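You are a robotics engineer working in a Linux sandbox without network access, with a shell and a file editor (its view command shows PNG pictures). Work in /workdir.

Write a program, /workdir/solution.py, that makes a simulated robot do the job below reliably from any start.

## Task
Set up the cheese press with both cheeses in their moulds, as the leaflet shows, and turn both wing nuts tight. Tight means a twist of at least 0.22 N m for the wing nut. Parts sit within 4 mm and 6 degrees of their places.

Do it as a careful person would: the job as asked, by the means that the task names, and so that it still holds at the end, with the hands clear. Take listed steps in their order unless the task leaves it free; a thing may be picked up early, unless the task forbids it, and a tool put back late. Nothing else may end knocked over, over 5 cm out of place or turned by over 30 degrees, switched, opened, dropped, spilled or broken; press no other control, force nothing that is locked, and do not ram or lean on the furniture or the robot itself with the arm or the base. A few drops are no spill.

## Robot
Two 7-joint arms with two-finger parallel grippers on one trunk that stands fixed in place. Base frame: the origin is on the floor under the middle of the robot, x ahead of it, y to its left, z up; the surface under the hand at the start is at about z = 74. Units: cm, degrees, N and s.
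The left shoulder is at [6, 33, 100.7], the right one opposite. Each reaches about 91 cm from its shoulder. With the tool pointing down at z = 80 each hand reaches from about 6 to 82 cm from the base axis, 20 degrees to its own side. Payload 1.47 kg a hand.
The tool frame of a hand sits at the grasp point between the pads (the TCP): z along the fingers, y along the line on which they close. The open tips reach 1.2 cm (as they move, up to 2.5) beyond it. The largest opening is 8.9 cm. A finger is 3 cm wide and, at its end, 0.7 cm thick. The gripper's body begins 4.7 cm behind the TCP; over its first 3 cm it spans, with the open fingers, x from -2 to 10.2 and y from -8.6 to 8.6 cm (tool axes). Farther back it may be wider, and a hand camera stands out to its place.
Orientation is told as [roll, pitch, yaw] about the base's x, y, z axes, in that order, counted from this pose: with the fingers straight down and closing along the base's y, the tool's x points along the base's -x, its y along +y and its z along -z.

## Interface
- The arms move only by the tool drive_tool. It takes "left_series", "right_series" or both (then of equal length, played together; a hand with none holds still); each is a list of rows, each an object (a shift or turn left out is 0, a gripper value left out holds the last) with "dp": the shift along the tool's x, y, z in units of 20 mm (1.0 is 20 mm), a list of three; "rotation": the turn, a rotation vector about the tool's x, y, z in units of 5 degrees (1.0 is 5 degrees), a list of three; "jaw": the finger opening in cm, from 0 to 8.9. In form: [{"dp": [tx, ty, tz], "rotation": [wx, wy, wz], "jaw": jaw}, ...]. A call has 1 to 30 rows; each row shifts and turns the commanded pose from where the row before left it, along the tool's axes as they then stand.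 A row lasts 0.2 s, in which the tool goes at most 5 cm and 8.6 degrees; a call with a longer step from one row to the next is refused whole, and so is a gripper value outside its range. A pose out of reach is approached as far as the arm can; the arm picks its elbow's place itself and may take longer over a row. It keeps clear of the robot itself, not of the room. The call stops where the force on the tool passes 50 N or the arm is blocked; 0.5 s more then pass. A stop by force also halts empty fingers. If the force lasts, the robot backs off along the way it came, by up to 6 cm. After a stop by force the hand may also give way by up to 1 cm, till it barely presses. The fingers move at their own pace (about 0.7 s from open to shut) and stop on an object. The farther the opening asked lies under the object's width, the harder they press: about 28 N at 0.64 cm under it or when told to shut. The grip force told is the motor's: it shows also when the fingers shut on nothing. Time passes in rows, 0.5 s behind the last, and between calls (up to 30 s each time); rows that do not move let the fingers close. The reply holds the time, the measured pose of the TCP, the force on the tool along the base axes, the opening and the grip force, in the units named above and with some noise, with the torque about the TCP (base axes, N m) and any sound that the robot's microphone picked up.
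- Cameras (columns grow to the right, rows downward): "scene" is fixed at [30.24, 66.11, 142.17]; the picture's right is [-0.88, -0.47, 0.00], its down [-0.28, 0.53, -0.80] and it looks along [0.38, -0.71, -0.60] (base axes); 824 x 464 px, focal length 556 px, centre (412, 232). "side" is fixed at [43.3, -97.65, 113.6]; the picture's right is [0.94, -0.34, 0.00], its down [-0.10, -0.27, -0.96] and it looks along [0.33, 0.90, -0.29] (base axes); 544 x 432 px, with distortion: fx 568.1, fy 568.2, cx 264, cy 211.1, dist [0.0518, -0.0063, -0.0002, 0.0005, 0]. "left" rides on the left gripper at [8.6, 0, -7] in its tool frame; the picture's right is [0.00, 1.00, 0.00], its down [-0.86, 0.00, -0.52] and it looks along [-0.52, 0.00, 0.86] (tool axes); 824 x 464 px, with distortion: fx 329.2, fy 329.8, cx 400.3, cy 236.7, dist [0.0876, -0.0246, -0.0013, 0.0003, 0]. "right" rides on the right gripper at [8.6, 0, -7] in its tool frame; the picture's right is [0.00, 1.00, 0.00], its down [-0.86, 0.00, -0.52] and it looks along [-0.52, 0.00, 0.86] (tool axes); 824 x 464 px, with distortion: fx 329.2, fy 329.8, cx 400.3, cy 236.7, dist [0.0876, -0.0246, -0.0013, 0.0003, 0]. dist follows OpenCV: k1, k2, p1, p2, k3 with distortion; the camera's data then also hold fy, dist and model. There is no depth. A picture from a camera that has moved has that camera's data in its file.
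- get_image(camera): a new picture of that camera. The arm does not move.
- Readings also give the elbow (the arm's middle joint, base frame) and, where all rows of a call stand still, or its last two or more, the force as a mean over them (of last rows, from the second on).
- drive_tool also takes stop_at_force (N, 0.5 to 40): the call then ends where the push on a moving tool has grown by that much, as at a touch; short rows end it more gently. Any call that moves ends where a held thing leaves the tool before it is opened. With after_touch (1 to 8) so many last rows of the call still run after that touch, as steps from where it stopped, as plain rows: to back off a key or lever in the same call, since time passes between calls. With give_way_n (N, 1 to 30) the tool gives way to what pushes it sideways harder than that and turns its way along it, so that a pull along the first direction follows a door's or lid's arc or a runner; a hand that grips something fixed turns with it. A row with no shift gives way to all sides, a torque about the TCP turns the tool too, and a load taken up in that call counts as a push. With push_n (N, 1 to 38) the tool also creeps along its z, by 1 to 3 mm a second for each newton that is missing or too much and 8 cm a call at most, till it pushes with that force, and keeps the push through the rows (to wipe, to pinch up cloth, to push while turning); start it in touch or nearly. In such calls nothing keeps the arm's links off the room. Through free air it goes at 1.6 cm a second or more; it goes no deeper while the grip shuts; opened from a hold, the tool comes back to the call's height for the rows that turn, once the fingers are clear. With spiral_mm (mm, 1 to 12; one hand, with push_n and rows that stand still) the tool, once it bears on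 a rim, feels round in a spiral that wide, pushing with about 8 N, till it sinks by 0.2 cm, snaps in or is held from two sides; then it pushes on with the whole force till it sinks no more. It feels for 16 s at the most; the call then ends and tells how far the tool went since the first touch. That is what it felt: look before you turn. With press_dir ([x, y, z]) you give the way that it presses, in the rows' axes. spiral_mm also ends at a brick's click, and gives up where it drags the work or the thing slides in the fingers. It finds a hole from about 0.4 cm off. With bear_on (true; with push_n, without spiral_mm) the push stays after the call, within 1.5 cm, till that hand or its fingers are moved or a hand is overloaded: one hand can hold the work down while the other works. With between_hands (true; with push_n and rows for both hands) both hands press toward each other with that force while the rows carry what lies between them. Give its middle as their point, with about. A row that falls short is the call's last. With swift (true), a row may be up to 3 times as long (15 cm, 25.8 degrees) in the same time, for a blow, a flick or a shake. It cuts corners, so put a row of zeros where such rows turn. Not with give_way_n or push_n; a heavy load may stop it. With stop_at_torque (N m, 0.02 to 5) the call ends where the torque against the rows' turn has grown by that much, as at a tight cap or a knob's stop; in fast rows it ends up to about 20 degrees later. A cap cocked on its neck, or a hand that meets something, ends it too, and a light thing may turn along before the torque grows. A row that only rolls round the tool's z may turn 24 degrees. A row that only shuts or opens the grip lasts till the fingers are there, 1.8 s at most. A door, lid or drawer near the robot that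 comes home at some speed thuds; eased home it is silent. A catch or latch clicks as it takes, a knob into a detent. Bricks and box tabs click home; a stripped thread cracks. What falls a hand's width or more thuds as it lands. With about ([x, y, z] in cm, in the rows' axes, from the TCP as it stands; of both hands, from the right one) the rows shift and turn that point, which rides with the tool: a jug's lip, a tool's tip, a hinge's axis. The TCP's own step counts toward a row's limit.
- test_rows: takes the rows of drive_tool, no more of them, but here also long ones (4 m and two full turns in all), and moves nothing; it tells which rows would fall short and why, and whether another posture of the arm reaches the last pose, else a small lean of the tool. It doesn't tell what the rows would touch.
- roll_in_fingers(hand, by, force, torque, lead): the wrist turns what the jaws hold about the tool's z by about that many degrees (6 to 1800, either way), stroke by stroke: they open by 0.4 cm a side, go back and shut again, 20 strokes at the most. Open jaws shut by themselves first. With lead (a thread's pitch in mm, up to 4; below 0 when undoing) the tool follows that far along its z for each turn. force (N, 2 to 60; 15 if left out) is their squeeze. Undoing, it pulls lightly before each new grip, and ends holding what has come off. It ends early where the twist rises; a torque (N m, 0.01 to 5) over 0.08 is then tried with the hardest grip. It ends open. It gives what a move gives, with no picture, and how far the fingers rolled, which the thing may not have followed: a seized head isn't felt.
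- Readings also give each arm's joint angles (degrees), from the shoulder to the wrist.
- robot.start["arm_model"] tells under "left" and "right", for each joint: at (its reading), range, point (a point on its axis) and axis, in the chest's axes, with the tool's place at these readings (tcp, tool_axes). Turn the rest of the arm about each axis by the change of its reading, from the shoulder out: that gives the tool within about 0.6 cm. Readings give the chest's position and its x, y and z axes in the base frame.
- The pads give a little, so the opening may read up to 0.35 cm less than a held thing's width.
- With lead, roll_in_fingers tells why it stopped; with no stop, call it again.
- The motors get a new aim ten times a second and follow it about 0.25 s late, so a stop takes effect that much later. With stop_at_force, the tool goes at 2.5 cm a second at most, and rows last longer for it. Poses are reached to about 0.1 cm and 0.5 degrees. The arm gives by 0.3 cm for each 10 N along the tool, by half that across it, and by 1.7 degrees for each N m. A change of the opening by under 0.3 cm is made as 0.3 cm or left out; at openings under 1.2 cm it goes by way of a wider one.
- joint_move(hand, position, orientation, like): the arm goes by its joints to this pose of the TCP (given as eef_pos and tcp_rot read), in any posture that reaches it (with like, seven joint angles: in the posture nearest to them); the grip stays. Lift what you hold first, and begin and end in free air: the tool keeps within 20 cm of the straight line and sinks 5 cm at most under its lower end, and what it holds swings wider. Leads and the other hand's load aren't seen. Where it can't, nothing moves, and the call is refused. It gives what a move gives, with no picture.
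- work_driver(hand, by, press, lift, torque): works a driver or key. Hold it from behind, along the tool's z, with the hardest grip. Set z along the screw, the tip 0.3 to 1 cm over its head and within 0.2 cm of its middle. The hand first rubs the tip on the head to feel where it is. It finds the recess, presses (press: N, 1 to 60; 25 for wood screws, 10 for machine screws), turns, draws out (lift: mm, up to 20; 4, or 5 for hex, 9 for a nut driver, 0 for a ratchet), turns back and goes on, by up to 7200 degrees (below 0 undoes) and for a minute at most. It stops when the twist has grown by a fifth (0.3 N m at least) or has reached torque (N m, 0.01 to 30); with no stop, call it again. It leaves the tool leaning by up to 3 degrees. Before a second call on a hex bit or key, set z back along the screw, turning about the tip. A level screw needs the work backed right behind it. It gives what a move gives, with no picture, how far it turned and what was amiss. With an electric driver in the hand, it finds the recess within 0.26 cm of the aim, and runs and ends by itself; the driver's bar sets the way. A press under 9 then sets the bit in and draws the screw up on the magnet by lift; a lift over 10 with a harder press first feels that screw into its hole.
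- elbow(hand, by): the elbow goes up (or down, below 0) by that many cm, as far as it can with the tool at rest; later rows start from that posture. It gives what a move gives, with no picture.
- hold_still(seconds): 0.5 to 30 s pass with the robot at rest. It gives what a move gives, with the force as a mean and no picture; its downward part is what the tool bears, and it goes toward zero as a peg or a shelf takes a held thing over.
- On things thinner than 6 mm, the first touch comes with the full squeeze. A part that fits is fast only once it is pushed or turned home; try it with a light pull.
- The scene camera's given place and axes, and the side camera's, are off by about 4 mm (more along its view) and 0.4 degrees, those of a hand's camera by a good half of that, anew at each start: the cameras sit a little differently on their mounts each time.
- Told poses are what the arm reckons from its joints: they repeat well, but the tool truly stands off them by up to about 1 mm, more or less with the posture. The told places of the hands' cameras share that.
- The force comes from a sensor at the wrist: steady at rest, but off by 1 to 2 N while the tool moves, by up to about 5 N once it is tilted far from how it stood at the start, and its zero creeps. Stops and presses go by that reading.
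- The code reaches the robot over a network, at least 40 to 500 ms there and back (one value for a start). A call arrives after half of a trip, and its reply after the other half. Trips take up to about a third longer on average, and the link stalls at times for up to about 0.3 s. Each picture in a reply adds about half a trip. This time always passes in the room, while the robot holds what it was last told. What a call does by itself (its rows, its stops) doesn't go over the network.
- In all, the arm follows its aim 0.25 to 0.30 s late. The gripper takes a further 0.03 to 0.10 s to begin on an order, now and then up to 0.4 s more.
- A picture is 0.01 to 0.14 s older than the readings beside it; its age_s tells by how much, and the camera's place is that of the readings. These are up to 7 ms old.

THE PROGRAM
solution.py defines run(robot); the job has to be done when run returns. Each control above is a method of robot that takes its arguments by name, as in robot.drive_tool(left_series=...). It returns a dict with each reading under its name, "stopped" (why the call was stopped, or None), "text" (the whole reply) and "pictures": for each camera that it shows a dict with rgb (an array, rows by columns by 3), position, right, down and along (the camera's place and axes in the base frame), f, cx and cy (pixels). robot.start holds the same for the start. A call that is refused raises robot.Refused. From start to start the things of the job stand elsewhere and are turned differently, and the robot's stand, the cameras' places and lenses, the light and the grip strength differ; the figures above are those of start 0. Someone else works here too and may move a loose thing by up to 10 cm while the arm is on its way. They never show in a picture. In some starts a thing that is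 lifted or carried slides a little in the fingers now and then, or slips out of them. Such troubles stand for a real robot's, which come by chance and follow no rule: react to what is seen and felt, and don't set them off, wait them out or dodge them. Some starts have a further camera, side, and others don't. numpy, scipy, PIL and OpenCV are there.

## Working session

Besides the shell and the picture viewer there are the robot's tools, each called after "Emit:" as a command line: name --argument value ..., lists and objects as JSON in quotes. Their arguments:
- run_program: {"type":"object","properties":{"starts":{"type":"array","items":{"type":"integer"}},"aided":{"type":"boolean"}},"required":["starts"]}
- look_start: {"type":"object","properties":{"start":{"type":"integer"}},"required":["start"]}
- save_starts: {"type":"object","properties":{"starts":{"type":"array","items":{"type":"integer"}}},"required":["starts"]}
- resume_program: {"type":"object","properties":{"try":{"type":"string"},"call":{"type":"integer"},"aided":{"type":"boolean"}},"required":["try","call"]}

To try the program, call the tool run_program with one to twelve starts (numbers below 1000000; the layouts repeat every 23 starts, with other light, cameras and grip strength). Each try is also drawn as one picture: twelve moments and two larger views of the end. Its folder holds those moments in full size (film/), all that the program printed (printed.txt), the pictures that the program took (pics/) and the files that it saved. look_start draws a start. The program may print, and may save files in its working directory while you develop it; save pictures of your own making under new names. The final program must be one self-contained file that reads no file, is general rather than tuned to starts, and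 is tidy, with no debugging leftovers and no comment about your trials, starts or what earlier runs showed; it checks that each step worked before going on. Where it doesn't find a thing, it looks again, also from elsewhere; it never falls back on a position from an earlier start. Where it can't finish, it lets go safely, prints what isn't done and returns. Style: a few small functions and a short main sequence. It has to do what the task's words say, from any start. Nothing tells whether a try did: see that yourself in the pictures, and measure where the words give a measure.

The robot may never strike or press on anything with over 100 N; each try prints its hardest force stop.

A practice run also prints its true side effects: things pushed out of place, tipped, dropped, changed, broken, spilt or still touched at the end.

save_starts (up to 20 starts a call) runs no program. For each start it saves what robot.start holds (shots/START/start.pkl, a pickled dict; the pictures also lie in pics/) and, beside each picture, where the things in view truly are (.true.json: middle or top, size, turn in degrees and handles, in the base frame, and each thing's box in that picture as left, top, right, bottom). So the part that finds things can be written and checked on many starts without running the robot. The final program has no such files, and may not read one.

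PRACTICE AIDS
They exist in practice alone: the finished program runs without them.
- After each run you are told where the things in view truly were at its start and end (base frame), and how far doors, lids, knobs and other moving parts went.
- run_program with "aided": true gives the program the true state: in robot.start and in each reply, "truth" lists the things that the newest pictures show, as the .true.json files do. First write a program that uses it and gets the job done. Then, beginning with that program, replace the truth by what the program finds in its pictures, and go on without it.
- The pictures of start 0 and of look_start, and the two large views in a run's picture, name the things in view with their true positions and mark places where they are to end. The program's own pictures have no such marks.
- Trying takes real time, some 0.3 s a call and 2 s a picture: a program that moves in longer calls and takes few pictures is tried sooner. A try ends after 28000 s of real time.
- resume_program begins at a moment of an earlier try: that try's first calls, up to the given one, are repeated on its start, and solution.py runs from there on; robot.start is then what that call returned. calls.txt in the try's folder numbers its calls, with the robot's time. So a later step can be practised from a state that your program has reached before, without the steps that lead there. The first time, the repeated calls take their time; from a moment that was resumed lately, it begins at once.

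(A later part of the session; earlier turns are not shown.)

```bash
cd /workdir; cat src/40_arm.py src/50_bench.py
```

```text
# ---------------------------------------------------------------- arms

STILL = {"dp": [0.0, 0.0, 0.0]}
PARKED = np.array([36, 42, 106])        # where the left hand waits; the right one opposite


class Arm:
    """One arm: its readings, its kinematics and its moves."""
    reading = {}        # the robot's latest reply, shared by both arms

    def __init__(self, robot, side):
        model, chest = robot.start["arm_model"][side], np.array(robot.start["chest position"])
        self.robot, self.side, self.sign = robot, side, 1 if side == "left" else -1
        self.home, self.limits = np.array(model["at"]), np.array(model["range"]) + [4, -4]
        self.limits[3, 0] = 27          # short of a straight elbow
        self.pivots, self.axes = np.array(model["point"]) + chest, unit(np.array(model["axis"]))
        self.home_pose = shift(chest + model["tcp"])
        self.home_pose[:3, :3] = np.transpose(model["tool_axes"])
        self.mount = np.eye(4)          # how the camera sits off its told place
        self.grey = None                # the slate's colour as the camera sees it
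        self.load, self.hold = None, None       # the part held, and its pose in the tool's frame
        self.grip = 0.0                 # the opening with which it is held
        self.shunned = []               # the poses at which something went wrong
        Arm.reading = robot.start

    def read(self, name):
        return np.array(Arm.reading[f"{self.side}_{name}"], float)

    @property
    def pose(self):
        pose = shift(self.read("eef_pos"))
        pose[:3, :3] = Rotation.from_euler("xyz", self.read("tcp_rot"), degrees=True).as_matrix() @ FINGERS_DOWN
        return pose

    @property
    def gap(self):
        return float(self.read("finger_gap"))

    def bearing(self, point):
        return heading(point - self.pivots[0])

    def twist(self, tool):
        """How far the camera's side is turned from straight away from the shoulder."""
        return (heading(np.cross(Z, tool[:3, 1])) - self.bearing(tool[:3, 3]) + 180) % 360 - 180

    def strain(self, tool):
        """A cost for how far the wrist is twisted, how far out it stands and how near the other hand waits."""
        out = norm((apply(tool, -25 * Z) - self.pivots[0])[:2])
        apart = norm(tool[:2, 3] - PARKED[:2] * [1, -self.sign])
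        return (self.twist(tool) / 130) ** 2 + ((out - 45) / 25) ** 2 + (max(30 - apart, 0) / 4) ** 2

    def forward(self, joints):
        """The tool's pose and the pivots and axes of the joints."""
        pose, pivots, axes = np.eye(4), [], []
        for pivot, axis, change in zip(self.pivots, self.axes, joints - self.home):
            pivots.append(apply(pose, pivot))
            axes.append(pose[:3, :3] @ axis)
            pose = pose @ shift(pivot) @ turn(axis, change) @ shift(-pivot)
        return pose @ self.home_pose, np.array(pivots), np.array(axes)

    def posture(self, goal):
        """Joint angles that reach the goal with the elbow up and the wrist bent, or None."""
        joints = np.array([-self.sign * self.bearing(goal[:3, 3]), 15, 0, 100, 0, 50, self.sign * self.twist(goal)])
        ease = np.array([1, 1, 0.3, 1, 1, 1, 1])
        for _ in range(40):
            joints = np.clip(joints, *self.limits.T)
            pose, pivots, axes = self.forward(joints)
            error = between(pose, goal) * [1, 1, 1, 0.35, 0.35, 0.35]
            if norm(error) < 0.02:
                return joints if joints[5] > 10 else None
            slope = np.vstack([np.cross(axes, pose[:3, 3] - pivots).T, 20 * axes.T]) * ease
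            step = np.degrees(slope.T @ np.linalg.solve(slope @ slope.T + np.eye(6), error)) * ease
            joints = joints + step * min(1, 25 / abs(step).max())
        return None

    def hover(self, goal, height=SAFE):
        """The goal raised to the height and drawn back till it is within reach, or None."""
        high = shift(0, 0, max(height - goal[2, 3], 0)) @ goal
        back = unit((self.pivots[0] - goal[:3, 3]) * [1, 1, 0])
        poses = (shift(back * cm) @ high for cm in (0, 2, 4, 6, 9, 12))
        return next((pose for pose in poses if self.posture(pose) is not None), None)

    def call(self, control, **arguments):
        """Uses a control of the robot; tells whether it was stopped."""
        try:
            Arm.reading = getattr(self.robot, control)(**arguments)
        except self.robot.Refused as refused:
            raise Refusal(str(refused)) from refused
        if self.load:
            self.load.pose = self.pose @ self.hold
            if self.gap < max(self.grip - 0.7, 0.2):
                part, self.grip = self.load, self.gap
                self.load = part if self.gap >= 0.2 else None
                raise Trouble(f"the {part.kind} slipped {'in' if self.load else 'out of'} the fingers", part)
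        return bool(Arm.reading["stopped"])

    def swing(self, goal, joints=None, splits=3):
        """Goes through free air by the joints; where the robot finds no way, in two halves."""
        joints = self.posture(goal) if joints is None else joints
        angles = Rotation.from_matrix(goal[:3, :3] @ FINGERS_DOWN).as_euler("xyz", degrees=True)
        try:
            if self.call("joint_move", hand=self.side, position=goal[:3, 3].tolist(),
                         orientation=angles.tolist(), like=joints.tolist()):
                raise Bump(Arm.reading["stopped"])
        except Refusal:
            if not splits:
                raise
            half = (self.read("joint angles") + joints) / 2
            self.swing(put(self.forward(half)[0], (self.pose + goal)[:3, 3] / 2 + Z), half, splits - 1)
            self.swing(goal, joints, splits - 1)

    def play(self, rows, **options):
        """Plays rows; tells whether they were stopped."""
        return any(self.call("drive_tool", **{f"{self.side}_series": rows[first:first + 30]}, **options)
                   for first in range(0, len(rows), 30))

    def follow(self, poses, **options):
        """Goes from the first of the poses through the others, one a row; tells whether it was stopped."""
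        steps = [between(a, b).reshape(2, 3) @ a[:3, :3] for a, b in pairwise(poses)]
        return self.play([{"dp": (cm / 2).tolist(), "rotation": (degrees / 5).tolist()} for cm, degrees in steps]
                         + [STILL], **options)

    def line(self, goal, step=2.5, **options):
        """Goes straight to the goal, step cm a row; tells whether it was stopped."""
        start = self.pose
        way = between(start, goal)
        count = int(max(norm(way[:3]) / step, norm(way[3:]) / 6)) + 1
        return self.follow([nudge(start, way * i / count) for i in range(count + 1)], **options)

    def glide(self, goal):
        """Goes slowly to a goal near other things, where nothing should be in the way."""
        if self.line(goal, 0.5, stop_at_force=7) or norm(between(self.pose, goal)[:3]) > 0.8:
            self.shunned.append(goal)
            raise Bump(Arm.reading["stopped"] or "the arm fell short")

    def feel(self, goal, force=3):
        """Goes very slowly toward the goal till it touches; gives the way that is left."""
        self.line(goal, 0.12, stop_at_force=force)
        return norm(between(self.pose, goal)[:3])

    def roll(self, degrees, step, **options):
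        """Turns the hand clockwise about its own axis, step degrees a row; tells whether it was stopped."""
        count = int(abs(degrees) / step) + 1
        return self.play([{"rotation": [0.0, 0.0, float(degrees / count / 5)]}] * count, **options)

    def jaws(self, opening):
        self.play([{"jaw": float(np.clip(opening, 0, 8.9))}])


# ---------------------------------------------------------------- the bench

STOCK = {"slate": 1, "bed": 1, "drain board": 1, "cheese": 2, "mould": 2, "follower": 2, "bar": 1, "wing nut": 2}
ROUND = ("cheese", "mould", "follower")
SEEN = {**dict.fromkeys(STOCK, 0.5), "slate": 0.4, "bed": 0.3, "drain board": 0.4}      # the support that is enough
WORK_AREA = np.array([62, -3, SLATE]), (28, 58)             # the middle of an area searched, and its reach
WHOLE_TABLE = np.array([54, -3, SLATE]), (36, 58)
# The slants in which parts may rest: as they are laid out, fallen over, or propped up by other things
LAID_OUT = {"wing nut": [turn(X, a) @ turn(Z, b) for a, b in ((90, 0), (90, 17), (90, -17), (120, 0), (65, 0))]}
FALLEN = {**LAID_OUT, "cheese": [turn(X, 90)], "mould": [turn(X, 90)], "follower": [turn(X, 110)]}
PROPPED = {**dict.fromkeys(["cheese", "mould"], [turn(X, a) for a in range(15, 90, 15)]),
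           "follower": [turn(X, a) for a in range(20, 181, 20)],
           "bar": [turn(Y, a) @ turn(X, b) for a in range(0, 45, 4) for b in (-30, 0, 30, 90)],
           "drain board": [turn(Y, a) @ turn(X, b) for a in (0, 8, 16, 24) for b in range(-30, 31, 10)]}


def seen(part, margin=0.0):
    return part.support > SEEN[part.kind] + margin


def lying(part):
    return part.kind in (*ROUND, "wing nut") and part.tilt > 40


def stands(part, level):
    """Whether the part is about upright at about that height."""
    return bool(level) and abs(part.at[2] - level) < 0.8 and np.radians(part.tilt) * part.shape.radius < 0.4


def attitudes(kind, slants):
    """The poses of a kind, upright or in one of its slants, at the origin and on the plane z = 0."""
    yaws = {"slate": range(78, 103), "bar": range(0, 180, 3), "wing nut": range(0, 180, 15)}
    turns = [turn(Z, yaw) for yaw in ([0] if kind in ROUND else yaws.get(kind, range(0, 180, 4)))]
    step = {"bar": 3, "drain board": 6}.get(kind, 15)
    turns += [turn(Z, yaw) @ slant for yaw in range(0, 360, step) for slant in slants.get(kind, ())]
    clouds = [apply(pose, SHAPES[kind].points) for pose in turns]
    return [shift(-cloud[:, :2].mean(0), -cloud[:, 2].min()) @ pose for pose, cloud in zip(turns, clouds)]


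def cells(points):
    """Where points lie in a map of the table with five cells to the cm."""
    return (points[..., :2] + [0, 80]) * 5


def aim(point, azimuth, lean, distance):
    """The tool pose whose camera has the point at that distance, just above the middle of its picture."""
    return put(pointing(azimuth, lean), point) @ shift(distance * np.array([0.44, 0, -0.9]) - [8.6, 0, -7])


def facing(views, part):
    """The three views that look most squarely at the part."""
    return sorted(views, key=lambda view: angle(part.at - view.eye, view.pose[:3, :3] @ [0, -0.2, 1]))[:3]


def cheapest(options, guess, extra, enough=12):
    """The least of guess + extra and its option. The dear extra is worked out in the order of the guesses,
    and only till enough options have proved possible."""
    least, best = np.inf, None
    for cost, option in sorted(((guess(option), option) for option in options), key=lambda pair: pair[0]):
        if cost >= least or not enough:
            break
        cost += extra(option)
        enough -= bool(cost < np.inf)
        if cost < least:
            least, best = cost, option
    return least, best


class Bench:
    """Both arms, and where everything is believed to be."""

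    def __init__(self, robot):
        self.arms = [Arm(robot, side) for side in ("left", "right")]
        self.parts = []
        self.mirages = []       # parts that a close look did not find as they were believed to be

    def all(self, kind):
        return [part for part in self.parts if part.kind == kind]

    def one(self, kind):
        return self.all(kind)[0]

    def besides(self, part):
        return [other for other in self.parts if other is not part]

    def on_slate(self, points, margin=0.0):
        return (abs(apply(inv(self.one("slate").pose), points)[..., :2]) < np.array([42, 17]) - margin).all(-1)

    def floor(self, points):
        return np.where(self.on_slate(points, 0.3), SLATE, TABLE)

    def ground(self, part):
        """The height of what the part rests on."""
        lowest = part.points[:, 2].min()
        return lowest if lowest > SLATE + 1.6 else float(self.floor(part.middle))

    def footing(self, part):
        """The height at which the part would stand where it is; None where it would tip over the slate's edge."""
        if part.at[2] > SLATE + 1.6:
            return SLATE + PLACES[part.kind][0] if part.kind in ROUND else None
        if not self.all("slate") or self.on_slate(part.middle, 0.2):
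            return TABLE if part.kind == "slate" else SLATE
        return None if self.on_slate(part.points, 0.4).any() else TABLE

    # ---- moving about

    def rise(self, arm):
        """Up to the safe height."""
        goal = arm.hover(arm.pose) if arm.pose[2, 3] < SAFE - 3 else None
        if goal is not None and arm.line(goal):
            raise Bump(Arm.reading["stopped"])

    def park(self, arm):
        home = put(pointing(0), PARKED * [1, arm.sign, 1])
        if norm(between(arm.pose, home)[:3]) > 3:
            self.rise(arm)
            arm.swing(home)

    def low_way(self, arm, goal):
        """Poses that carry the held part to above the goal no higher than the things on the way ask for, or None.
        They leave room for the part to sag in the fingers."""
        start, held = arm.pose, apply(arm.hold, arm.load.shape.points)
        sag = (1 + 0.3 * arm.load.shape.radius) * Z
        swivel = np.diff([arm.bearing(pose[:3, 3]) + arm.twist(pose) for pose in (start, goal)])[0]
        way = between(start, put(turn(Z, -swivel) @ goal, goal[:3, 3] + sag))
        shares = np.linspace(0, 1, int(max(norm(way[:3]) / 1.5, (abs(swivel) + norm(way[3:])) / 5)) + 2)
        straight = [nudge(nudge(start, way * k), np.r_[0, 0, 0, swivel * k * Z]) for k in shares]
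        clouds = [np.vstack([apply(pose, hand_points(round(arm.gap) + 1)), apply(pose, held), apply(pose, held) - sag])
                  for pose in straight]
        for height, bow in product((5, 8, 11, 14), (0, 0.2, -0.2, 0.4, -0.4)):
            detours = [bow * np.sin(np.pi * k) * np.cross(Z, way[:3]) + max(SLATE + height - cloud[:, 2].min(), 0) * Z
                       for k, cloud in zip(shares, clouds)]
            path = [shift(detour) @ pose for detour, pose in zip(detours, straight)]
            if (all(self.crowding(cloud + detour, [arm.load]) < 0.1 for cloud, detour in zip(clouds, detours))
                    and all(arm.posture(pose) is not None for pose in path)):
                return path
        return None

    def carry(self, arm, goal):
        """Brings the held part to above the goal by a low way; tells whether it got there."""
        path = self.low_way(arm, goal)
        if path and (arm.line(path[0]) or arm.follow(path)):
            raise Bump(Arm.reading["stopped"])
        return bool(path) and norm(between(arm.pose, path[-1]) / [1, 1, 1, 4, 4, 4]) < 1

    def travel(self, arm, goal):
        """To a pose, with the other arm out of the way: with a load by a low way, else by way of the safe height."""
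        self.park(self.arms[1 - self.arms.index(arm)])
        if not (arm.load and self.carry(arm, goal)):
            self.rise(arm)
            above = arm.hover(goal)
            if above is None:
                raise Trouble("a place is out of reach")
            arm.swing(above)
        way = between(arm.pose, goal)
        if norm(way[:3]) > 6 and arm.line(nudge(goal, -way * 5 / norm(way[:3]))):
            raise Bump(Arm.reading["stopped"])
        if norm(way[:3]) > 0.5:
            arm.glide(goal)

    def crowding(self, points, without=()):
        """A cost for how near the points come to things; infinite where they would touch."""
        room = [points[:, 2].min() - TABLE]
        for part in self.parts:
            if part not in without:
                local = apply(inv(part.pose), points)
                room += [solid.distance(local) for solid in part.shape.solids]
                if part.kind == "slate":        # what stands beyond the ends of the table is not known
                    room.append(np.maximum(59 - abs(local[:, 0]), local[:, 2] - 18).min())
        return np.inf if min(room) < 0.15 else (np.maximum(1.5 - np.array(room), 0) ** 2).sum()

    def awkwardness(self, arm, tools, opening, part, hold=None):
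        """A cost for coming down to the first of the tool poses, with the part in hand if hold is given,
        and going on through the others; infinite where that can't be done."""
        hand = hand_points(opening)
        loaded = hand if hold is None else np.vstack([hand, apply(hold, part.shape.points)])
        cost = self.crowding(apply(tools[0], loaded), [part])
        cost += sum(self.crowding(apply(tool, hand), [part]) for tool in tools[1:])
        if cost == np.inf or any(arm.posture(tool) is None for tool in tools):
            return np.inf
        above = arm.hover(tools[0])
        if above is None:
            return np.inf
        way = between(tools[0], above)
        if norm(way[:2]) > 1:
            cost += max(self.crowding(apply(nudge(tools[0], way * k), loaded), [part]) for k in (0.2, 0.4, 0.6))
        for tool, shunned in product(tools, arm.shunned):
            cost += 6 * np.exp(-norm(between(tool, shunned) / [3, 3, 3, 35, 35, 35]) ** 2)
        return cost + norm(way[:2]) / 6

    # ---- finding things

    def view_over(self, arm, point, azimuth, lean=30, distance=40):
        goal = arm.hover(aim(point, azimuth, lean, distance))
        if goal is None:
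            return []
        self.travel(arm, goal)
        return [View(arm)]

    def overview(self, step_aside):
        """Pictures of the whole table from above."""
        return [view for arm in self.arms for x, y, azimuth in ((51, 32, 0), (51, 8, 0), (64, 10, -45), (66, 30, 50))
                for view in self.view_over(arm, np.array([x + step_aside, (y - step_aside) * arm.sign, TABLE]),
                                           azimuth * arm.sign)]

    def views_around(self, point):
        """Pictures of a place from three sides."""
        arm = min(self.arms, key=lambda arm: norm(point - arm.pivots[0]))
        return [view for twist, lean in ((-60, 40), (0, 30), (60, 40))
                for view in self.view_over(arm, point, arm.bearing(point) + twist, lean, 33)]

    def refit(self, part, views, reach=0.45, moves=(np.eye(4),), level=None, doubt=0.08):
        """Fits the part anew near its believed pose, also moved about its middle; tells whether it is seen there.
        It keeps its tilt and height, or stands upright on the level, unless the views clearly show otherwise."""
        others = self.besides(part)
        poses = [shift(part.middle) @ move @ shift(-part.middle) @ part.pose for move in moves]
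        stayed = Part(part.kind, part.pose)
        fit([stayed], views, others)
        matched = best_fit(part.kind, views, poses, grid(reach / 3.01, reach, reach, reach * 0.7), others)
        free = max(stayed, matched, key=lambda found: found.support)
        level = level or self.footing(free)
        if not level and not lying(part):
            doubt = 0
        elif part.kind == "cheese":     # it shows little more than its outline
            doubt += 0.2
        sagged = any(arm.load is part for arm in self.arms) and free.at[2] < level
        upright = stands(free, level) and not sagged        # bright things look nearer than they are
        rest = next((levelled(p.pose, level) for p in (part, free) if stands(p, level)), part.pose)
        slid = np.r_[(free.middle - Part(part.kind, rest).middle)[:2], 0, 0, 0, between(rest, free.pose)[5]]
        choices = [] if upright else [(free.support - doubt, free)]
        for start, bonus in ((rest, 0.04), (nudge(rest, slid), 0)):
            resting = Part(part.kind, start)
            fit([resting], views, others, resting=[resting])
            rise = resting.at[2] - rest[2, 3]
            resting.pose = shift(0, 0, -rise) @ resting.pose
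            choices.append(((resting.support + bonus) * (upright or abs(rise) < 0.35), resting))
        best = max(choices, key=lambda choice: choice[0])[1]
        part.pose, part.support = best.pose, max(best.support, free.support * upright)
        return seen(part)

    def any_way_up(self, part, views):
        """The best fit of a small part near its believed place, in whatever way it may be lying."""
        height = max(self.ground(part), TABLE + 0.45)
        poses = [shift(*part.middle[:2], height) @ pose for pose in attitudes(part.kind, FALLEN)]
        return best_fit(part.kind, views, poses, grid(0.3, 1.6, 1.6, 0.65), self.besides(part), 8)

    def examine(self, part, view):
        """Fits a small part anew; tells whether it is seen. One picture tells little of its distance,
        so it is slid along the line of sight onto the ground."""
        height, found = self.ground(part), self.any_way_up(part, [view])
        if not seen(found):
            return False
        if part.kind in ("cheese", "mould") and lying(found) and found.pose[:3, 2] @ part.pose[:3, 2] < 0:
            found.pose = found.pose @ shift(0, 0, part.shape.height) @ turn(X, 180)     # their ends are alike
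        found.pose = found.pose @ turn(Z, 180 * (found.pose[:3, 0] @ part.pose[:3, 0] < 0))
        for _ in range(2):
            ray, ground = found.middle - view.eye, height if height > SLATE else self.floor(found.points)
            part.pose = found.pose = shift(ray / ray[2] * (ground - found.points[:, 2]).max()) @ found.pose
            fit([found], [view], self.besides(part))
        return self.refit(part, [view], 0.3, doubt=1 if lying(part) else 0.08)

    def relief(self, kind):
        """A map of the heights at which a part of the kind would meet something from above."""
        heights = np.full((800, 600), TABLE if kind == "slate" or self.all("slate") else SLATE, np.float32)
        solids = [apply(part.pose, solid.edges[:, 0]) for part in self.parts for solid in part.shape.solids]
        for corners in sorted(solids * (kind in PLACES), key=lambda corners: corners[:, 2].max()):
            cv2.fillConvexPoly(heights, cv2.convexHull(cells(corners).round().astype(np.int32)), corners[:, 2].max())
        return cv2.erode(heights, np.ones((5, 5)))

    def vet(self, part, views):
        """Marks a fit down if it lies inside the ground, is of a part that is known already, lacks a nut's brass,
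        or has proved wrong from close by."""
        def among(parts):
            return any(other.kind == part.kind and norm(other.middle - part.middle) < 1.5 for other in parts)

        floor = self.floor(part.points) if self.all("slate") else TABLE
        if np.percentile(floor - part.points[:, 2], 90) > 0.6 or among(self.parts):
            part.support = 0.0
        if part.kind == "wing nut":
            part.support *= min(1, max(view.tint(part, self.parts) for view in views) / 0.55)
        if among(self.mirages):
            part.support = min(part.support, SEEN[part.kind] + 0.01)

    def best_candidate(self, kind, views, area, slants, highest):
        """The best fit among the spots that look most like the kind and that no known part explains. Each attitude
        is lowered onto each spot of the area, and counts if it touches down no higher than that over the slate."""
        spots, relief = area[0] + grid(0.6, *area[1], 0), self.relief(kind)
        for part in self.all(kind):
            spots = spots[norm((spots - part.middle)[:, :2], axis=1) > 3]
        scores, bests, found = np.zeros(len(spots)), np.zeros((len(spots), 4, 4)), []
        outline = SHAPES[kind].points[::len(SHAPES[kind].points) // 80]
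        for pose in attitudes(kind, slants):
            points = apply(pose, outline)
            heights = (sample(relief, cells(spots[:, None] + points), cv2.INTER_NEAREST) - points[:, 2]).max(1)
            spots[:, 2] = np.minimum(heights, SLATE + highest)
            score = match(kind, views, [pose], spots)[0] * (heights < SLATE + highest)
            better = score >= scores
            scores[better], bests[better] = score[better], pose
            bests[better, :3, 3] += spots[better]
        while len(found) < (3 if any(seen(part) for _, part in found) else 8):
            best = scores.argmax()
            part = Part(kind, bests[best])
            nearest = views if kind == "slate" else facing(views, part)
            if kind == "wing nut":      # the spots are too far apart to tell how it lies
                part = self.any_way_up(part, nearest)
            self.refit(part, nearest, 0.9, doubt=0.2)
            self.vet(part, nearest)
            found.append((scores[best] * part.support, part))
            scores[norm((spots - spots[best])[:, :2], axis=1) < 3] = 0
        return max(found, key=lambda pair: (seen(pair[1]), pair[0]))[1]

    def search(self, part):
        """Finds a part that may not be where it was believed to be: near there, else anywhere."""
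        below, found = np.r_[part.middle[:2], SLATE], Part(part.kind, part.pose)
        views = self.views_around(below) or self.overview(0)
        self.parts.remove(part)
        try:
            self.refit(found, views)
            self.vet(found, views)
            for slants in (FALLEN, PROPPED):
                if found.support < 0.8:
                    rival = self.best_candidate(part.kind, views, (below, (13, 13)), slants, 14)
                    found = rival if rival.support > found.support + 0.05 else found
            for step_aside, margin in ((0, 0.12), (-6, 0), (6, 0)):
                if not seen(found, margin):
                    rival = self.best_candidate(part.kind, self.overview(step_aside), WHOLE_TABLE, FALLEN, 4)
                    found = rival if rival.support > found.support + 0.1 * seen(found) else found
        finally:
            self.parts.append(part)
        if not seen(found):
            raise Trouble(f"the {part.kind} can't be found", part)
        part.pose, part.support = found.pose, found.support

    def take_stock(self, kinds, views):
        for kind in kinds:
            while len(self.all(kind)) < STOCK[kind]:
                self.parts.append(self.best_candidate(kind, views, WORK_AREA, LAID_OUT, 0.5))
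                if not seen(self.parts[-1]):
                    self.search(self.parts[-1])

    def calibrate(self, views):
        """Finds how each camera sits on its hand, from pictures of the bed and the drain board with the hand turned."""
        top = self.one("bed").at + BED_TOP * Z
        views = views + [view for arm in self.arms[::-1] for twist, lean in ((-80, 15), (0, 45), (80, 15))
                         for view in self.view_over(arm, top, arm.bearing(top) + twist, lean, 28)]
        fit(self.parts, views, self.parts, (5, 4, 3, 2, 1.5, 1, 1), self.arms)
        for part in self.parts:
            self.refit(part, views)
        fit(self.parts, views, self.parts, (2, 1.5, 1, 1), self.arms, [part for part in self.parts if part.tilt < 0.1])

    def survey(self):
        """Finds all the parts."""
        self.parts, views = [], self.overview(0)
        for arm in self.arms:
            arm.grey = np.median([view.grey() for view in views if view.arm is arm], 0)
        self.take_stock(["bed", "drain board"], views)
        self.calibrate(views)
        self.take_stock(["slate"], views)
        slate = self.one("slate")
        slate.pose = levelled(slate.pose, TABLE)
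        self.take_stock(STOCK, views)
        self.parts.append(Part("leaflet", slate.pose))
```

```bash
cd /workdir; cat src/60_handling.py src/90_run.py
```

```text
# ---------------------------------------------------------------- handling

@dataclass
class Grip:
    width: float            # between the fingers
    low: float              # height of the fingertips' lowest corner over the part's underside
    middle: float           # height at which the tool's axis crosses the part's
    azimuths: range         # the sides from which the part can be taken
    lean: float             # the lean that suits it best
    along: float = 0.0      # how far toward the camera from the part's middle


ANY_SIDE, ENDS, FLANKS = range(0, 360, 15), range(0, 360, 180), range(90, 360, 180)
GRIPS = {"drain board": Grip(1.2, 1.85, 2.9, FLANKS, 25), "cheese": Grip(4.9, 1.1, 2.3, ANY_SIDE, 25),
         "mould": Grip(5.8, 2.0, 3.8, ANY_SIDE, 25), "follower": Grip(2.4, 2.35, 3.7, ANY_SIDE, 20),
         "bar": Grip(3.2, 0.35, 0.9, ENDS, 30, 2), "wing nut": Grip(1.8, 0.35, 0.9, ENDS, 0)}
LEANS = (0, 5, 12, 20, 25, 30, 38)
# For a part that lies on its side: its width, and how far from its underside it is pinched
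PINCHES = {"wing nut": (4.6, 2.3), "cheese": (4.9, 2.3), "mould": (5.8, 3.3), "follower": (5.0, 1.8)}


def width_of(part):
    return PINCHES[part.kind][0] if lying(part) else GRIPS[part.kind].width


def settled(pose):
    """The pose that a part comes to when it is let go on the slate: upright, unless it is tilted far."""
    tilt = angle(pose[:3, 2], Z)
    upright = turn(unit(np.cross(pose[:3, 2], Z) + 1e-9), tilt) @ pose
    return pose if tilt > 50 else put(upright, np.r_[pose[:2, 3], SLATE])


def reaching_past(width, lean, depth):
    """The tool's pose round a point on its axis, with the lowest corner of the fingertips that deep under it."""
    beyond = (depth - 1.5 * np.sin(np.radians(abs(lean)))) / np.cos(np.radians(lean))
    return pointing(0, lean) @ shift(0, 0, beyond - tip_reach(width))


def grasp(kind, azimuth, lean):
    """The tool's pose in the frame of an upright part that it holds."""
    grip = GRIPS[kind]
    crossing = turn(Z, azimuth) @ shift(grip.along, 0, grip.middle)
    return crossing @ reaching_past(grip.width, lean, grip.middle - grip.low)


def grasping(part, azimuth, lean):
    return part.pose @ grasp(part.kind, azimuth, lean)


def approach(part, tool):
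    """The pose from which a part is looked at, and the one in which it is gripped."""
    if lying(part):
        return [shift(0, 0, np.ptp(part.points[:, 2]) + 2) @ tool, tool]
    return [shift(part.pose[:3, 2] * (part.shape.height - GRIPS[part.kind].low + 1.5)) @ tool, tool]


class Hands(Bench):
    """Taking parts up and setting them down."""

    def pinch(self, part, around, lean):
        """The tool's pose just above the ground across a lying part; the camera is toward the part's top
        unless the hand is turned around."""
        width, along = PINCHES[part.kind]
        top = unit(part.pose[:3, 2] * [1, 1, 0])
        return (shift(*(part.at + along * top)[:2], self.ground(part) + 2.5) @ turn(Z, heading(top) + around)
                @ reaching_past(width, lean, 2.3))

    def taking_cost(self, arm, part, tool):
        return self.awkwardness(arm, approach(part, tool), width_of(part) + 1.6, part)

    def best_grasp(self, arm, part, lean):
        """The cost of taking an upright part with that lean, and the best azimuth."""
        return cheapest(GRIPS[part.kind].azimuths, lambda azimuth: arm.strain(grasping(part, azimuth, lean)),
                        lambda azimuth: self.taking_cost(arm, part, grasping(part, azimuth, lean)))

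    def easiest_take(self, part, arms):
        """The cost of just picking the part up, and the best arm with a function that gives its pose for that."""
        if lying(part):
            ways = [(around / 45 + abs(lean) / 10, partial(self.pinch, around=around, lean=lean))
                    for around in (0, 180) for lean in ((0, -20, 20, 35) if part.kind in ROUND else (0,))]
        else:
            ways = [(abs(lean - GRIPS[part.kind].lean) / 12, partial(grasping, azimuth=azimuth, lean=lean))
                    for lean in LEANS for azimuth in GRIPS[part.kind].azimuths]
        costs = {(arm, way): cost + arm.strain(way(part)) for arm in arms for cost, way in ways}
        return cheapest(costs, costs.get, lambda option: self.taking_cost(option[0], part, option[1](part)), 3)

    def look_closely(self, arm, part):
        """Finds the part from where the hand is; tells whether it is turned about as it was believed to be."""
        believed, view = part.pose, View(arm)
        if part.kind == "wing nut" or lying(part):
            found = self.examine(part, view)
        else:
            found = self.refit(part, [view], 0.9)
        if not found:
            part.pose = believed
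            self.mirages.append(Part(part.kind, believed))
            raise Trouble(f"the {part.kind} is not where it was", part)
        if part.kind in ROUND:      # it has no front
            part.pose = part.pose @ turn(Z, heading(believed[:3, 0] @ part.pose[:3, :3]))
        return max(angle(believed[:3, axis], part.pose[:3, axis]) for axis in (0, 2)) < 25

    def take(self, arm, part, tool_for):
        """Looks at the part from close by, grips it in the pose that tool_for gives, and lifts it."""
        width = width_of(part)
        self.rise(arm)
        arm.jaws(width + 1.6)
        self.travel(arm, approach(part, tool_for(part))[0])
        if not self.look_closely(arm, part) or self.taking_cost(arm, part, tool_for(part)) == np.inf:
            raise Trouble(f"the {part.kind} lies otherwise than it seemed")
        above, tool = approach(part, tool_for(part))
        arm.line(above)
        arm.glide(tool)
        if lying(part):         # the tips come forward as they shut, and should then all but graze the ground
            arm.feel(shift(0, 0, -0.9) @ tool, 2.5)
            arm.line(shift(0, 0, tip_reach(width) - tip_reach(width + 1.6) + 0.08) @ arm.pose)
        arm.jaws(0)
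        if abs(arm.gap - width) > 0.4:
            arm.jaws(width + 1.6)
            arm.line(above, 1)
            raise Trouble(f"the fingers did not close on the {part.kind} as they should", part)
        arm.load, arm.grip = part, arm.gap
        arm.hold = inv(shift(0, 0, arm.pose[2, 3] - tool[2, 3]) @ tool) @ part.pose
        arm.line(above, 1)

    def release(self, arm, by):
        """Opens the fingers by that much and lifts them clear."""
        part, arm.load = arm.load, None
        arm.jaws(arm.gap + by)
        lowest = apply(arm.pose, hand_points(round(arm.gap, 1)))[:, 2].min()
        arm.line(shift(0, 0, part.points[:, 2].max() + 1 - lowest) @ arm.pose, 1)

    def set_down(self, arm, taker):
        """Sets the held part on a free place of the slate where it is easily taken again. If the hand can lean far
        enough, the part tips upright when let go; else it is laid on its side."""
        part, room = arm.load, np.vstack([circle(radius, 1.7) for radius in (2, 4, 6)])
        upright = heading([-arm.hold[2, 2], arm.hold[0, 2]])
        rights = -60 < upright < 113 or part.kind not in PINCHES
        lean = np.clip(upright if rights else upright - 88 * np.sign(upright), -30, 68)

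        def tool(option):
            spot, twist = option
            attitude = pointing(arm.bearing(spot) + twist, lean)
            held = apply(attitude @ arm.hold, part.shape.points)
            return put(attitude, spot - [*held[:, :2].mean(0), held[:, 2].min()])

        def guess(option):
            far = norm((option[0] - taker.pivots[0])[:2])
            return arm.strain(tool(option)) + ((far - 55) / 12) ** 2 + norm((option[0] - arm.pose[:3, 3])[:2]) / 30

        def extra(option):
            tools = [shift(0, 0, height) @ tool(option) for height in (1, 0)]
            cost = self.crowding(room + option[0], [part])
            cost += cost < np.inf and self.awkwardness(arm, tools, round(arm.gap) + 1, part, arm.hold)
            part.pose = settled(tools[1] @ arm.hold)
            return cost + (cost < np.inf and self.easiest_take(part, [taker] if rights else self.arms)[0])

        spots = apply(self.one("slate").pose, grid(4, 36, 12, 0)) * [1, 1, 0] + SLATE * Z
        _, best = cheapest(product(spots, (-90, -60, -30, 0, 30, 60, 90)), guess, extra, 25)
        if best is None:
            raise Trouble(f"there is no room to set the {part.kind} down")
        goal = tool(best)
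        self.travel(arm, shift(0, 0, 2) @ goal)
        arm.feel(goal, 2.5)
        self.release(arm, 0.9)
        part.pose = settled(part.pose)

    def inspect(self, part):
        """Takes a close look at a part."""
        def tool(option):
            return aim(part.middle, option[0].bearing(part.at) + option[1], 26, 21)

        _, best = cheapest([(arm, twist) for arm in self.arms for twist in range(-120, 121, 30)],
                           lambda option: option[0].strain(tool(option)),
                           lambda option: self.awkwardness(option[0], [tool(option)], 7, part), 3)
        if best is not None:
            self.rise(best[0])
            best[0].jaws(7)
            self.travel(best[0], tool(best))
            self.look_closely(best[0], part)

    def way_out(self, part, push):
        """The cost of repeating that push till the part can be picked up."""
        believed, on_slate, cost = part.pose, self.on_slate(part.middle), 0
        try:
            for _ in range(4):
                part.pose = shift(push) @ part.pose
                cost += 4 + self.crowding(part.points + 0.4 * Z, [part])
                if cost == np.inf or not self.on_slate(part.middle, 1.5 if on_slate else -11):
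                    break
                if (taking := self.easiest_take(part, self.arms)[0]) < np.inf:
                    return cost + taking
            return np.inf
        finally:
            part.pose = believed

    def shove(self, part):
        """Pushes a part that the fingers can't get round toward the open, with the shut fingers."""
        def stroke(option):
            _, azimuth, side, raised, offset = option
            way, across = turn(Z, azimuth)[:3, :2].T
            behind = part.middle + way * (((part.points - part.middle) @ way).min() - 1.3) + across * offset
            height = max(self.ground(part), SLATE * self.on_slate(behind, -2.5)) + raised
            start = shift(*behind[:2], height + tip_reach(0)) @ pointing(azimuth + side)
            return [shift(0, 0, part.shape.height + 2) @ start, start, shift(6 * way) @ start]

        def guess(option):
            return option[0].strain(stroke(option)[1]) + 2 * option[3] + 2 * abs(option[4])

        def extra(option):
            cost = self.awkwardness(option[0], stroke(option), 0, part)
            return cost + (cost < np.inf and outlook(option[1]))

        outlook = cache(lambda azimuth: self.way_out(part, 4 * turn(Z, azimuth)[:3, 0]))
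        heights = (0.25, BED_TOP + 0.25) if part.kind in ROUND else (0.25,)
        _, best = cheapest(product(self.arms, range(0, 360, 15), (-90, 90), heights, (0, -1, 1)), guess, extra, 30)
        if best is None:
            raise Trouble(f"the {part.kind} can't be got at", part)
        arm, (above, start, end), way = best[0], stroke(best), turn(Z, best[1])[:3, 0]
        self.rise(arm)
        arm.jaws(0)
        self.travel(arm, above)
        for pose in (start, end):
            arm.glide(pose)
        arm.line(shift(5 * Z - 0.8 * way) @ end, 1)
        part.pose = shift(4 * way) @ part.pose

    def bring_to_hand(self, part, taker):
        """One step toward having the part stand upright where the taker can grip it."""
        self.inspect(part)
        _, best = self.easiest_take(part, self.arms)
        if best is None:
            self.shove(part)
        else:
            self.take(best[0], part, best[1])
            self.set_down(best[0], taker)


# ---------------------------------------------------------------- the job

ORDER = [("drain board", 0), ("cheese", -1), ("cheese", 1), ("mould", -1), ("mould", 1), ("follower", 1),
         ("follower", -1), ("bar", 0), ("wing nut", -1), ("wing nut", 1)]


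def persist(step, recover, attempts=20):
    """Does a step, putting things right after each failure; gives the last trouble if it can't be done."""
    trouble = None
    for _ in range(attempts):
        try:
            if trouble and recover:
                recover(trouble)
            return step()
        except Trouble as failure:
            trouble = failure
    return trouble


def clear_hand(press, arm):
    if arm.load:
        press.set_down(arm, arm)
    press.park(arm)


def run(robot):
    press = Press(robot)
    steps = [("finding the parts", press.survey, None)]
    for count, (kind, end) in enumerate(ORDER, 1):
        steps.append((f"the {['', 'left ', 'right '][end]}{kind}", partial(press.build, ORDER[:count]), press.recover))
    steps.append(("tightening the wing nuts", press.tighten, press.recover))
    for index, (_, step, recover) in enumerate(steps):
        if trouble := persist(step, recover):
            print(f"Stopped because {trouble}. Not done: {', '.join(name for name, *_ in steps[index:])}.")
            break
    for arm in press.arms:
        if trouble := persist(partial(clear_hand, press, arm), None, 3):
            print(f"The {arm.side} hand is not clear because {trouble}.")
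```

```bash
cd /workdir; cat src/70_press.py
```

```text
# ---------------------------------------------------------------- the press

RING = BED_TOP + BOARD_TOP
# For each kind's place: its height over the slate, how deep the part goes into it, and how far it is from the middle
PLACES = {"drain board": (BED_TOP, 0.5, 0), "cheese": (RING, 0.6, RING_X), "mould": (RING, 3.6, RING_X),
          "follower": (RING + 3.6, 2.0, RING_X), "bar": (RING + 8.4, ROD_TOP - RING - 8.4, 0),
          "wing nut": (ROD_TOP - 0.65, 0.65, ROD_X)}
GUIDES = {"drain board": ["bed"], "cheese": ["drain board"], "mould": ["drain board", "cheese"], "follower": ["mould"],
          "bar": ["bed"], "wing nut": ["bar", "bed"]}        # the parts that show where a place is
BAR_TOP = SLATE + PLACES["bar"][0] + 1.6
PITCH = 0.125           # of the rods' thread
TIGHT = 0.5             # the twist given to a nut, well over the 0.22 N m asked for
FORK, PLAY = 2.2, 28    # the opening that takes a nut loosely, and the angle that its wings then have either way


def place_path(kind, tool):
    """The poses in which a held part is compared with its place, is about to enter it and is in it."""
    depth, aside = PLACES[kind][1], tool[:3, 1] * np.sign(-tool[0, 1]) if kind == "bar" else np.cross(tool[:3, 1], Z)
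    return [shift(3.7 * unit(aside) + (depth + 2) * Z) @ tool, shift(0, 0, depth + 0.6) @ tool, tool]


class Press(Hands):
    """The press as it is put together. A place is a kind and an end: 1 left, -1 right, 0 the middle."""

    def __init__(self, robot):
        super().__init__(robot)
        self.seated = {}        # the part in each place
        self.snug = set()       # the nuts that bear on the bar
        self.troubles = set()   # what has gone wrong so far

    def loose(self, kind):
        return [part for part in self.all(kind) if part not in self.seated.values()]

    def guides(self, kind, end):
        return [self.seated[name, end] if name in ROUND else self.one(name) for name in GUIDES[kind]]

    def seat(self, kind, end):
        """Where a part is to go."""
        height, _, out = PLACES[kind]
        middles = [guide.at + guide.pose[:3, 0] * np.sign(guide.pose[1, 0]) * end * out * (guide.kind not in ROUND)
                   for guide in self.guides(kind, end)]
        return shift(*np.mean(middles, 0)[:2], SLATE + height) @ turn(Z, heading(self.one("bed").pose[:3, 0]))

    def refit_built_in(self, part, view):
        """Refits a part of the press, which stands level at its known height; gives its support."""
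        believed = part.pose
        if not self.refit(part, [view], level=SLATE + PLACES.get(part.kind, [0])[0], doubt=1):
            part.pose = believed
        return part.support

    # ---- planning

    def best_entry(self, arm, part, goal, lean):
        """The cost of putting the part at the goal with that lean, and the best azimuth."""
        kind = part.kind
        azimuths = ANY_SIDE if kind == "wing nut" else GRIPS[kind].azimuths
        start = turn(Z, -30) if kind == "wing nut" else np.eye(4)      # a nut is turned on from there

        def awkwardness(azimuth):
            hold = inv(grasp(kind, azimuth, lean))
            return self.awkwardness(arm, place_path(kind, goal @ inv(hold)), GRIPS[kind].width + 0.3, part, hold)

        return cheapest(azimuths, lambda azimuth: arm.strain(goal @ start @ grasp(kind, azimuth, lean)), awkwardness)

    def plan(self, parts, goal, arms):
        """Which arm takes which of the parts to the goal, with what lean and from which azimuths; or None."""
        def guess(option):
            arm, part, lean = option
            return ((lean - GRIPS[part.kind].lean) / 12) ** 2 + norm(part.at - arm.pivots[0]) / 10

        def ends(option):
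            arm, part, lean = option
            taking, azimuths[option, 0] = self.best_grasp(arm, part, lean)
            putting, azimuths[option, 1] = self.best_entry(arm, part, goal, lean) if taking < np.inf else (0, None)
            return taking + putting

        azimuths = {}
        _, best = cheapest(product(arms, [part for part in parts if not lying(part)], LEANS), guess, ends)
        return best and (*best, azimuths[best, 0], azimuths[best, 1])

    # ---- putting parts in

    def compare(self, arm, end):
        """Finds in one picture how the held part sits in the fingers, and where its place is."""
        part, view = arm.load, View(arm)
        slides = [shift(0, 0, -sag) @ turn(arm.pose[:3, 1], tilt) for sag in (0, 1.2) for tilt in range(-20, 21, 4)]
        if not self.refit(part, [view], 0.9, slides, part.at[2]):
            raise Trouble(f"the {part.kind} is not seen in the fingers")
        arm.hold = inv(arm.pose) @ part.pose
        guides = self.guides(part.kind, end)
        for guide in guides:
            self.refit_built_in(guide, view)
        if not seen(guides[0]):
            raise Trouble("the press is not seen where it was", self.one("bed"))
        if part.kind == "mould" and view.grooved(guides[1].at + guides[1].shape.height * Z):
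            raise Trouble("the cheese is no longer in its place", guides[1])

    def lower(self, arm, home):
        """Lowers the held part till it bears, feeling round for the way in if need be; tells whether it is home."""
        slack = min(0.5, PLACES[arm.load.kind][1] * 0.6)
        if arm.feel(shift(0, 0, -0.5) @ home) > 0.5 + slack:
            arm.play([STILL] * 3, push_n=8, spiral_mm=4, press_dir=(-arm.pose[2, :3]).tolist())
        return arm.pose[2, 3] < home[2, 3] + slack

    def insert(self, arm, end, azimuth):
        """Brings the held part to its place and into it."""
        kind = arm.load.kind

        def path():
            turned = turn(Z, azimuth - heading(np.cross(Z, inv(arm.hold)[:3, 1])))
            goal = self.seat(kind, end) @ (turned if end else turn(Z, 180 * (turned[0, 0] < 0)))
            return place_path(kind, goal @ inv(arm.hold))

        self.travel(arm, path()[0])
        for _ in range(2):
            self.compare(arm, end)
            look, entry, home = path()
            arm.line(shift(0, 0, look[2, 3] - entry[2, 3]) @ entry, 1)
            arm.glide(entry)
            if self.lower(arm, home):
                return
            arm.line(shift(0, 0, look[2, 3] - arm.pose[2, 3]) @ arm.pose, 1)
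            arm.line(look, 1)
        raise Trouble(f"the {kind} does not go into its place", self.one("bed"))

    def check_seated(self, arm, part, end):
        """Looks whether a part that was let go sits in its place."""
        view = View(arm)
        support = self.refit_built_in(part, view)
        self.refit_built_in(self.guides(part.kind, end)[0], view)
        if support < 0.35 or norm(part.at - self.seat(part.kind, end)[:3, 3]) > 0.33:
            raise Trouble(f"the {part.kind} does not sit in its place", part)

    def start_thread(self, arm):
        """Presses the held nut on its rod, gives it the first part of a turn and tries it with a light pull."""
        nut = arm.load
        arm.play([STILL] * 4, push_n=5)
        arm.line(shift(nut.at) @ turn(Z, -60) @ shift(-nut.at) @ arm.pose, stop_at_torque=0.15)
        started = arm.pose
        if arm.feel(shift(0, 0, 1) @ started, 6) < 0.4:
            raise Trouble("the wing nut has not taken the thread")
        arm.line(started, 0.3)

    def fit_part(self, kind, end):
        """Takes a part of the kind and puts it in its place at that end."""
        goal, own = self.seat(kind, end), self.arms[end < 0]
        arms, parts = self.arms, self.loose(kind)
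        if kind == "wing nut":
            arms, parts = [own], [max(parts, key=lambda nut: nut.at[1] * end)]
        for _ in range(10):
            plan = self.plan(parts, goal, arms)
            if plan:
                break
            self.bring_to_hand(parts[0], own)
        else:
            raise Trouble(f"there is no way to take the {kind} to its place")
        arm, part, lean, taking, putting = plan
        self.take(arm, part, partial(grasping, azimuth=taking, lean=lean))
        self.insert(arm, end, putting)
        if kind == "wing nut":
            self.start_thread(arm)
        self.release(arm, 0.7)
        part.pose = levelled(part.pose, goal[2, 3])
        if kind != "wing nut":
            self.check_seated(arm, part, end)
        self.seated[kind, end] = part

    def build(self, places):
        """Fills those of the places that are empty, in their order."""
        for place in places:
            if place not in self.seated:
                self.fit_part(*place)

    # ---- turning the nuts

    def straddle(self, arm, nut):
        """Brings the open fingers down on both sides of a nut's wings."""
        def tool():
            bearing, wings = arm.bearing(nut.at), np.r_[nut.at[:2], BAR_TOP + 1.7]
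            twist = (heading(nut.pose[:3, 0]) - bearing + 60) % 180 - 60
            for lean in range(0, 16, 3):
                pose = put(pointing(bearing, lean), wings) @ turn(Z, -twist) @ shift(0, 0, -1.5)
                if arm.posture(shift(0, 0, 3) @ pose) is not None:
                    return pose
            raise Trouble("the wing nut is out of reach")

        self.rise(arm)
        arm.jaws(5.8)
        self.travel(arm, shift(0, 0, 3) @ tool())
        believed, turns = nut.pose, [turn(Z, degrees) for degrees in range(-40, 41, 8)]
        if not self.refit(nut, [View(arm)], 0.6, turns, nut.at[2], doubt=1):
            nut.pose = believed
            raise Trouble("the wing nut is not seen on its rod", self.one("bed"))
        arm.line(shift(0, 0, 3) @ tool())
        arm.glide(tool())

    def stroke(self, arm, nut):
        """Turns a nut on by up to half a turn, with the fingers as a loose fork; tells whether it has come tight.
        On the bar a nut turns by jerks, so it counts as tight only if it holds the twist with the hand at rest."""
        def torque():
            return arm.read("ft_torque")[2] - zero

        zero, start, high = arm.read("ft_torque")[2], arm.twist(arm.pose), nut.at[2] > BAR_TOP + 0.2
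        arm.jaws(FORK)
        if nut not in self.snug and arm.roll(start + 115, 22 if high else 4, stop_at_torque=0.12) and not high:
            self.snug.add(nut)
        while torque() < TIGHT and arm.twist(arm.pose) > -110:
            stopped = arm.roll(min(arm.twist(arm.pose) + 115, 44), 1.5, stop_at_torque=max(TIGHT - torque(), 0.15))
            for _ in range(3):
                if stopped and torque() < TIGHT:
                    arm.roll(0.8, 1)
        tight = torque() >= TIGHT
        turned = (heading(nut.pose[:3, 0]) - heading(arm.pose[:3, 0]) - PLAY + 15) % 180 - 15
        turned += 180 * (start - arm.twist(arm.pose) - turned > 120)
        nut.pose = put(turn(Z, -turned) @ nut.pose, nut.at - PITCH * turned / 360 * Z)
        arm.jaws(5.8)
        return tight

    def turn_down(self, end, height):
        """Turns a nut till it is down at the height or tight; tells whether it is tight, and how far it went."""
        arm, nut = self.arms[end < 0], self.seated["wing nut", end]
        self.straddle(arm, nut)
        start, tight = nut.at[2], self.stroke(arm, nut)
        while not tight and nut.at[2] > height:
            arm.roll(-180 - PLAY, 23)
            tight = self.stroke(arm, nut)
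        arm.line(shift(0, 0, 3) @ arm.pose, 1)
        if tight and nut.at[2] > BAR_TOP + 0.35:
            raise Trouble("the wing nut binds above the bar")
        return tight, start - nut.at[2]

    def tighten(self):
        """Runs one nut down to the bar, so that the bar stays level, then tightens both in turn till neither gives."""
        self.turn_down(1, BAR_TOP + 0.09)
        for count, end in enumerate((-1, 1) * 4):
            tight, way = self.turn_down(end, BAR_TOP - 0.55)
            if not tight:
                raise Trouble("a wing nut turns on without coming tight")
            if count > 1 and way < PITCH / 30:
                return
        raise Trouble("the wing nuts do not stay tight")

    # ---- when a step has failed

    def find_again(self, part):
        """Finds a part that was lost from sight. What is built into the bed has moved with the bed."""
        bed = self.one("bed")
        if part is bed:
            before = bed.pose
            self.search(bed)
            bed.pose = bed.pose @ turn(Z, 180 * (bed.pose[:3, 0] @ before[:3, 0] < 0))
            for built_in in self.seated.values():
                built_in.pose = bed.pose @ inv(before) @ built_in.pose
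            return
        self.seated = {place: other for place, other in self.seated.items() if other is not part}
        height, _, out = PLACES[part.kind]
        if norm(abs(apply(inv(bed.pose), part.at)[:2]) - [out, 0]) < 0.7:       # it has likely dropped into its place
            part.pose = put(part.pose, np.r_[part.at[:2], SLATE + height])
        self.search(part)

    def recover(self, trouble):
        """Gets back to empty hands and known places. What has gone wrong twice is next tried from elsewhere."""
        again = str(trouble) in self.troubles
        self.troubles.add(str(trouble))
        for arm in self.arms:
            if again:
                arm.shunned.append(arm.pose)
            if arm.load:
                self.set_down(arm, arm)
        if trouble.lost:
            self.find_again(trouble.lost)
        if isinstance(trouble, Bump):
            views = self.overview(0)
            for part in [part for kind in ("bed", *PLACES) for part in self.loose(kind)]:
                if not self.refit(part, facing(views, part), doubt=0.2):
                    self.find_again(part)
```

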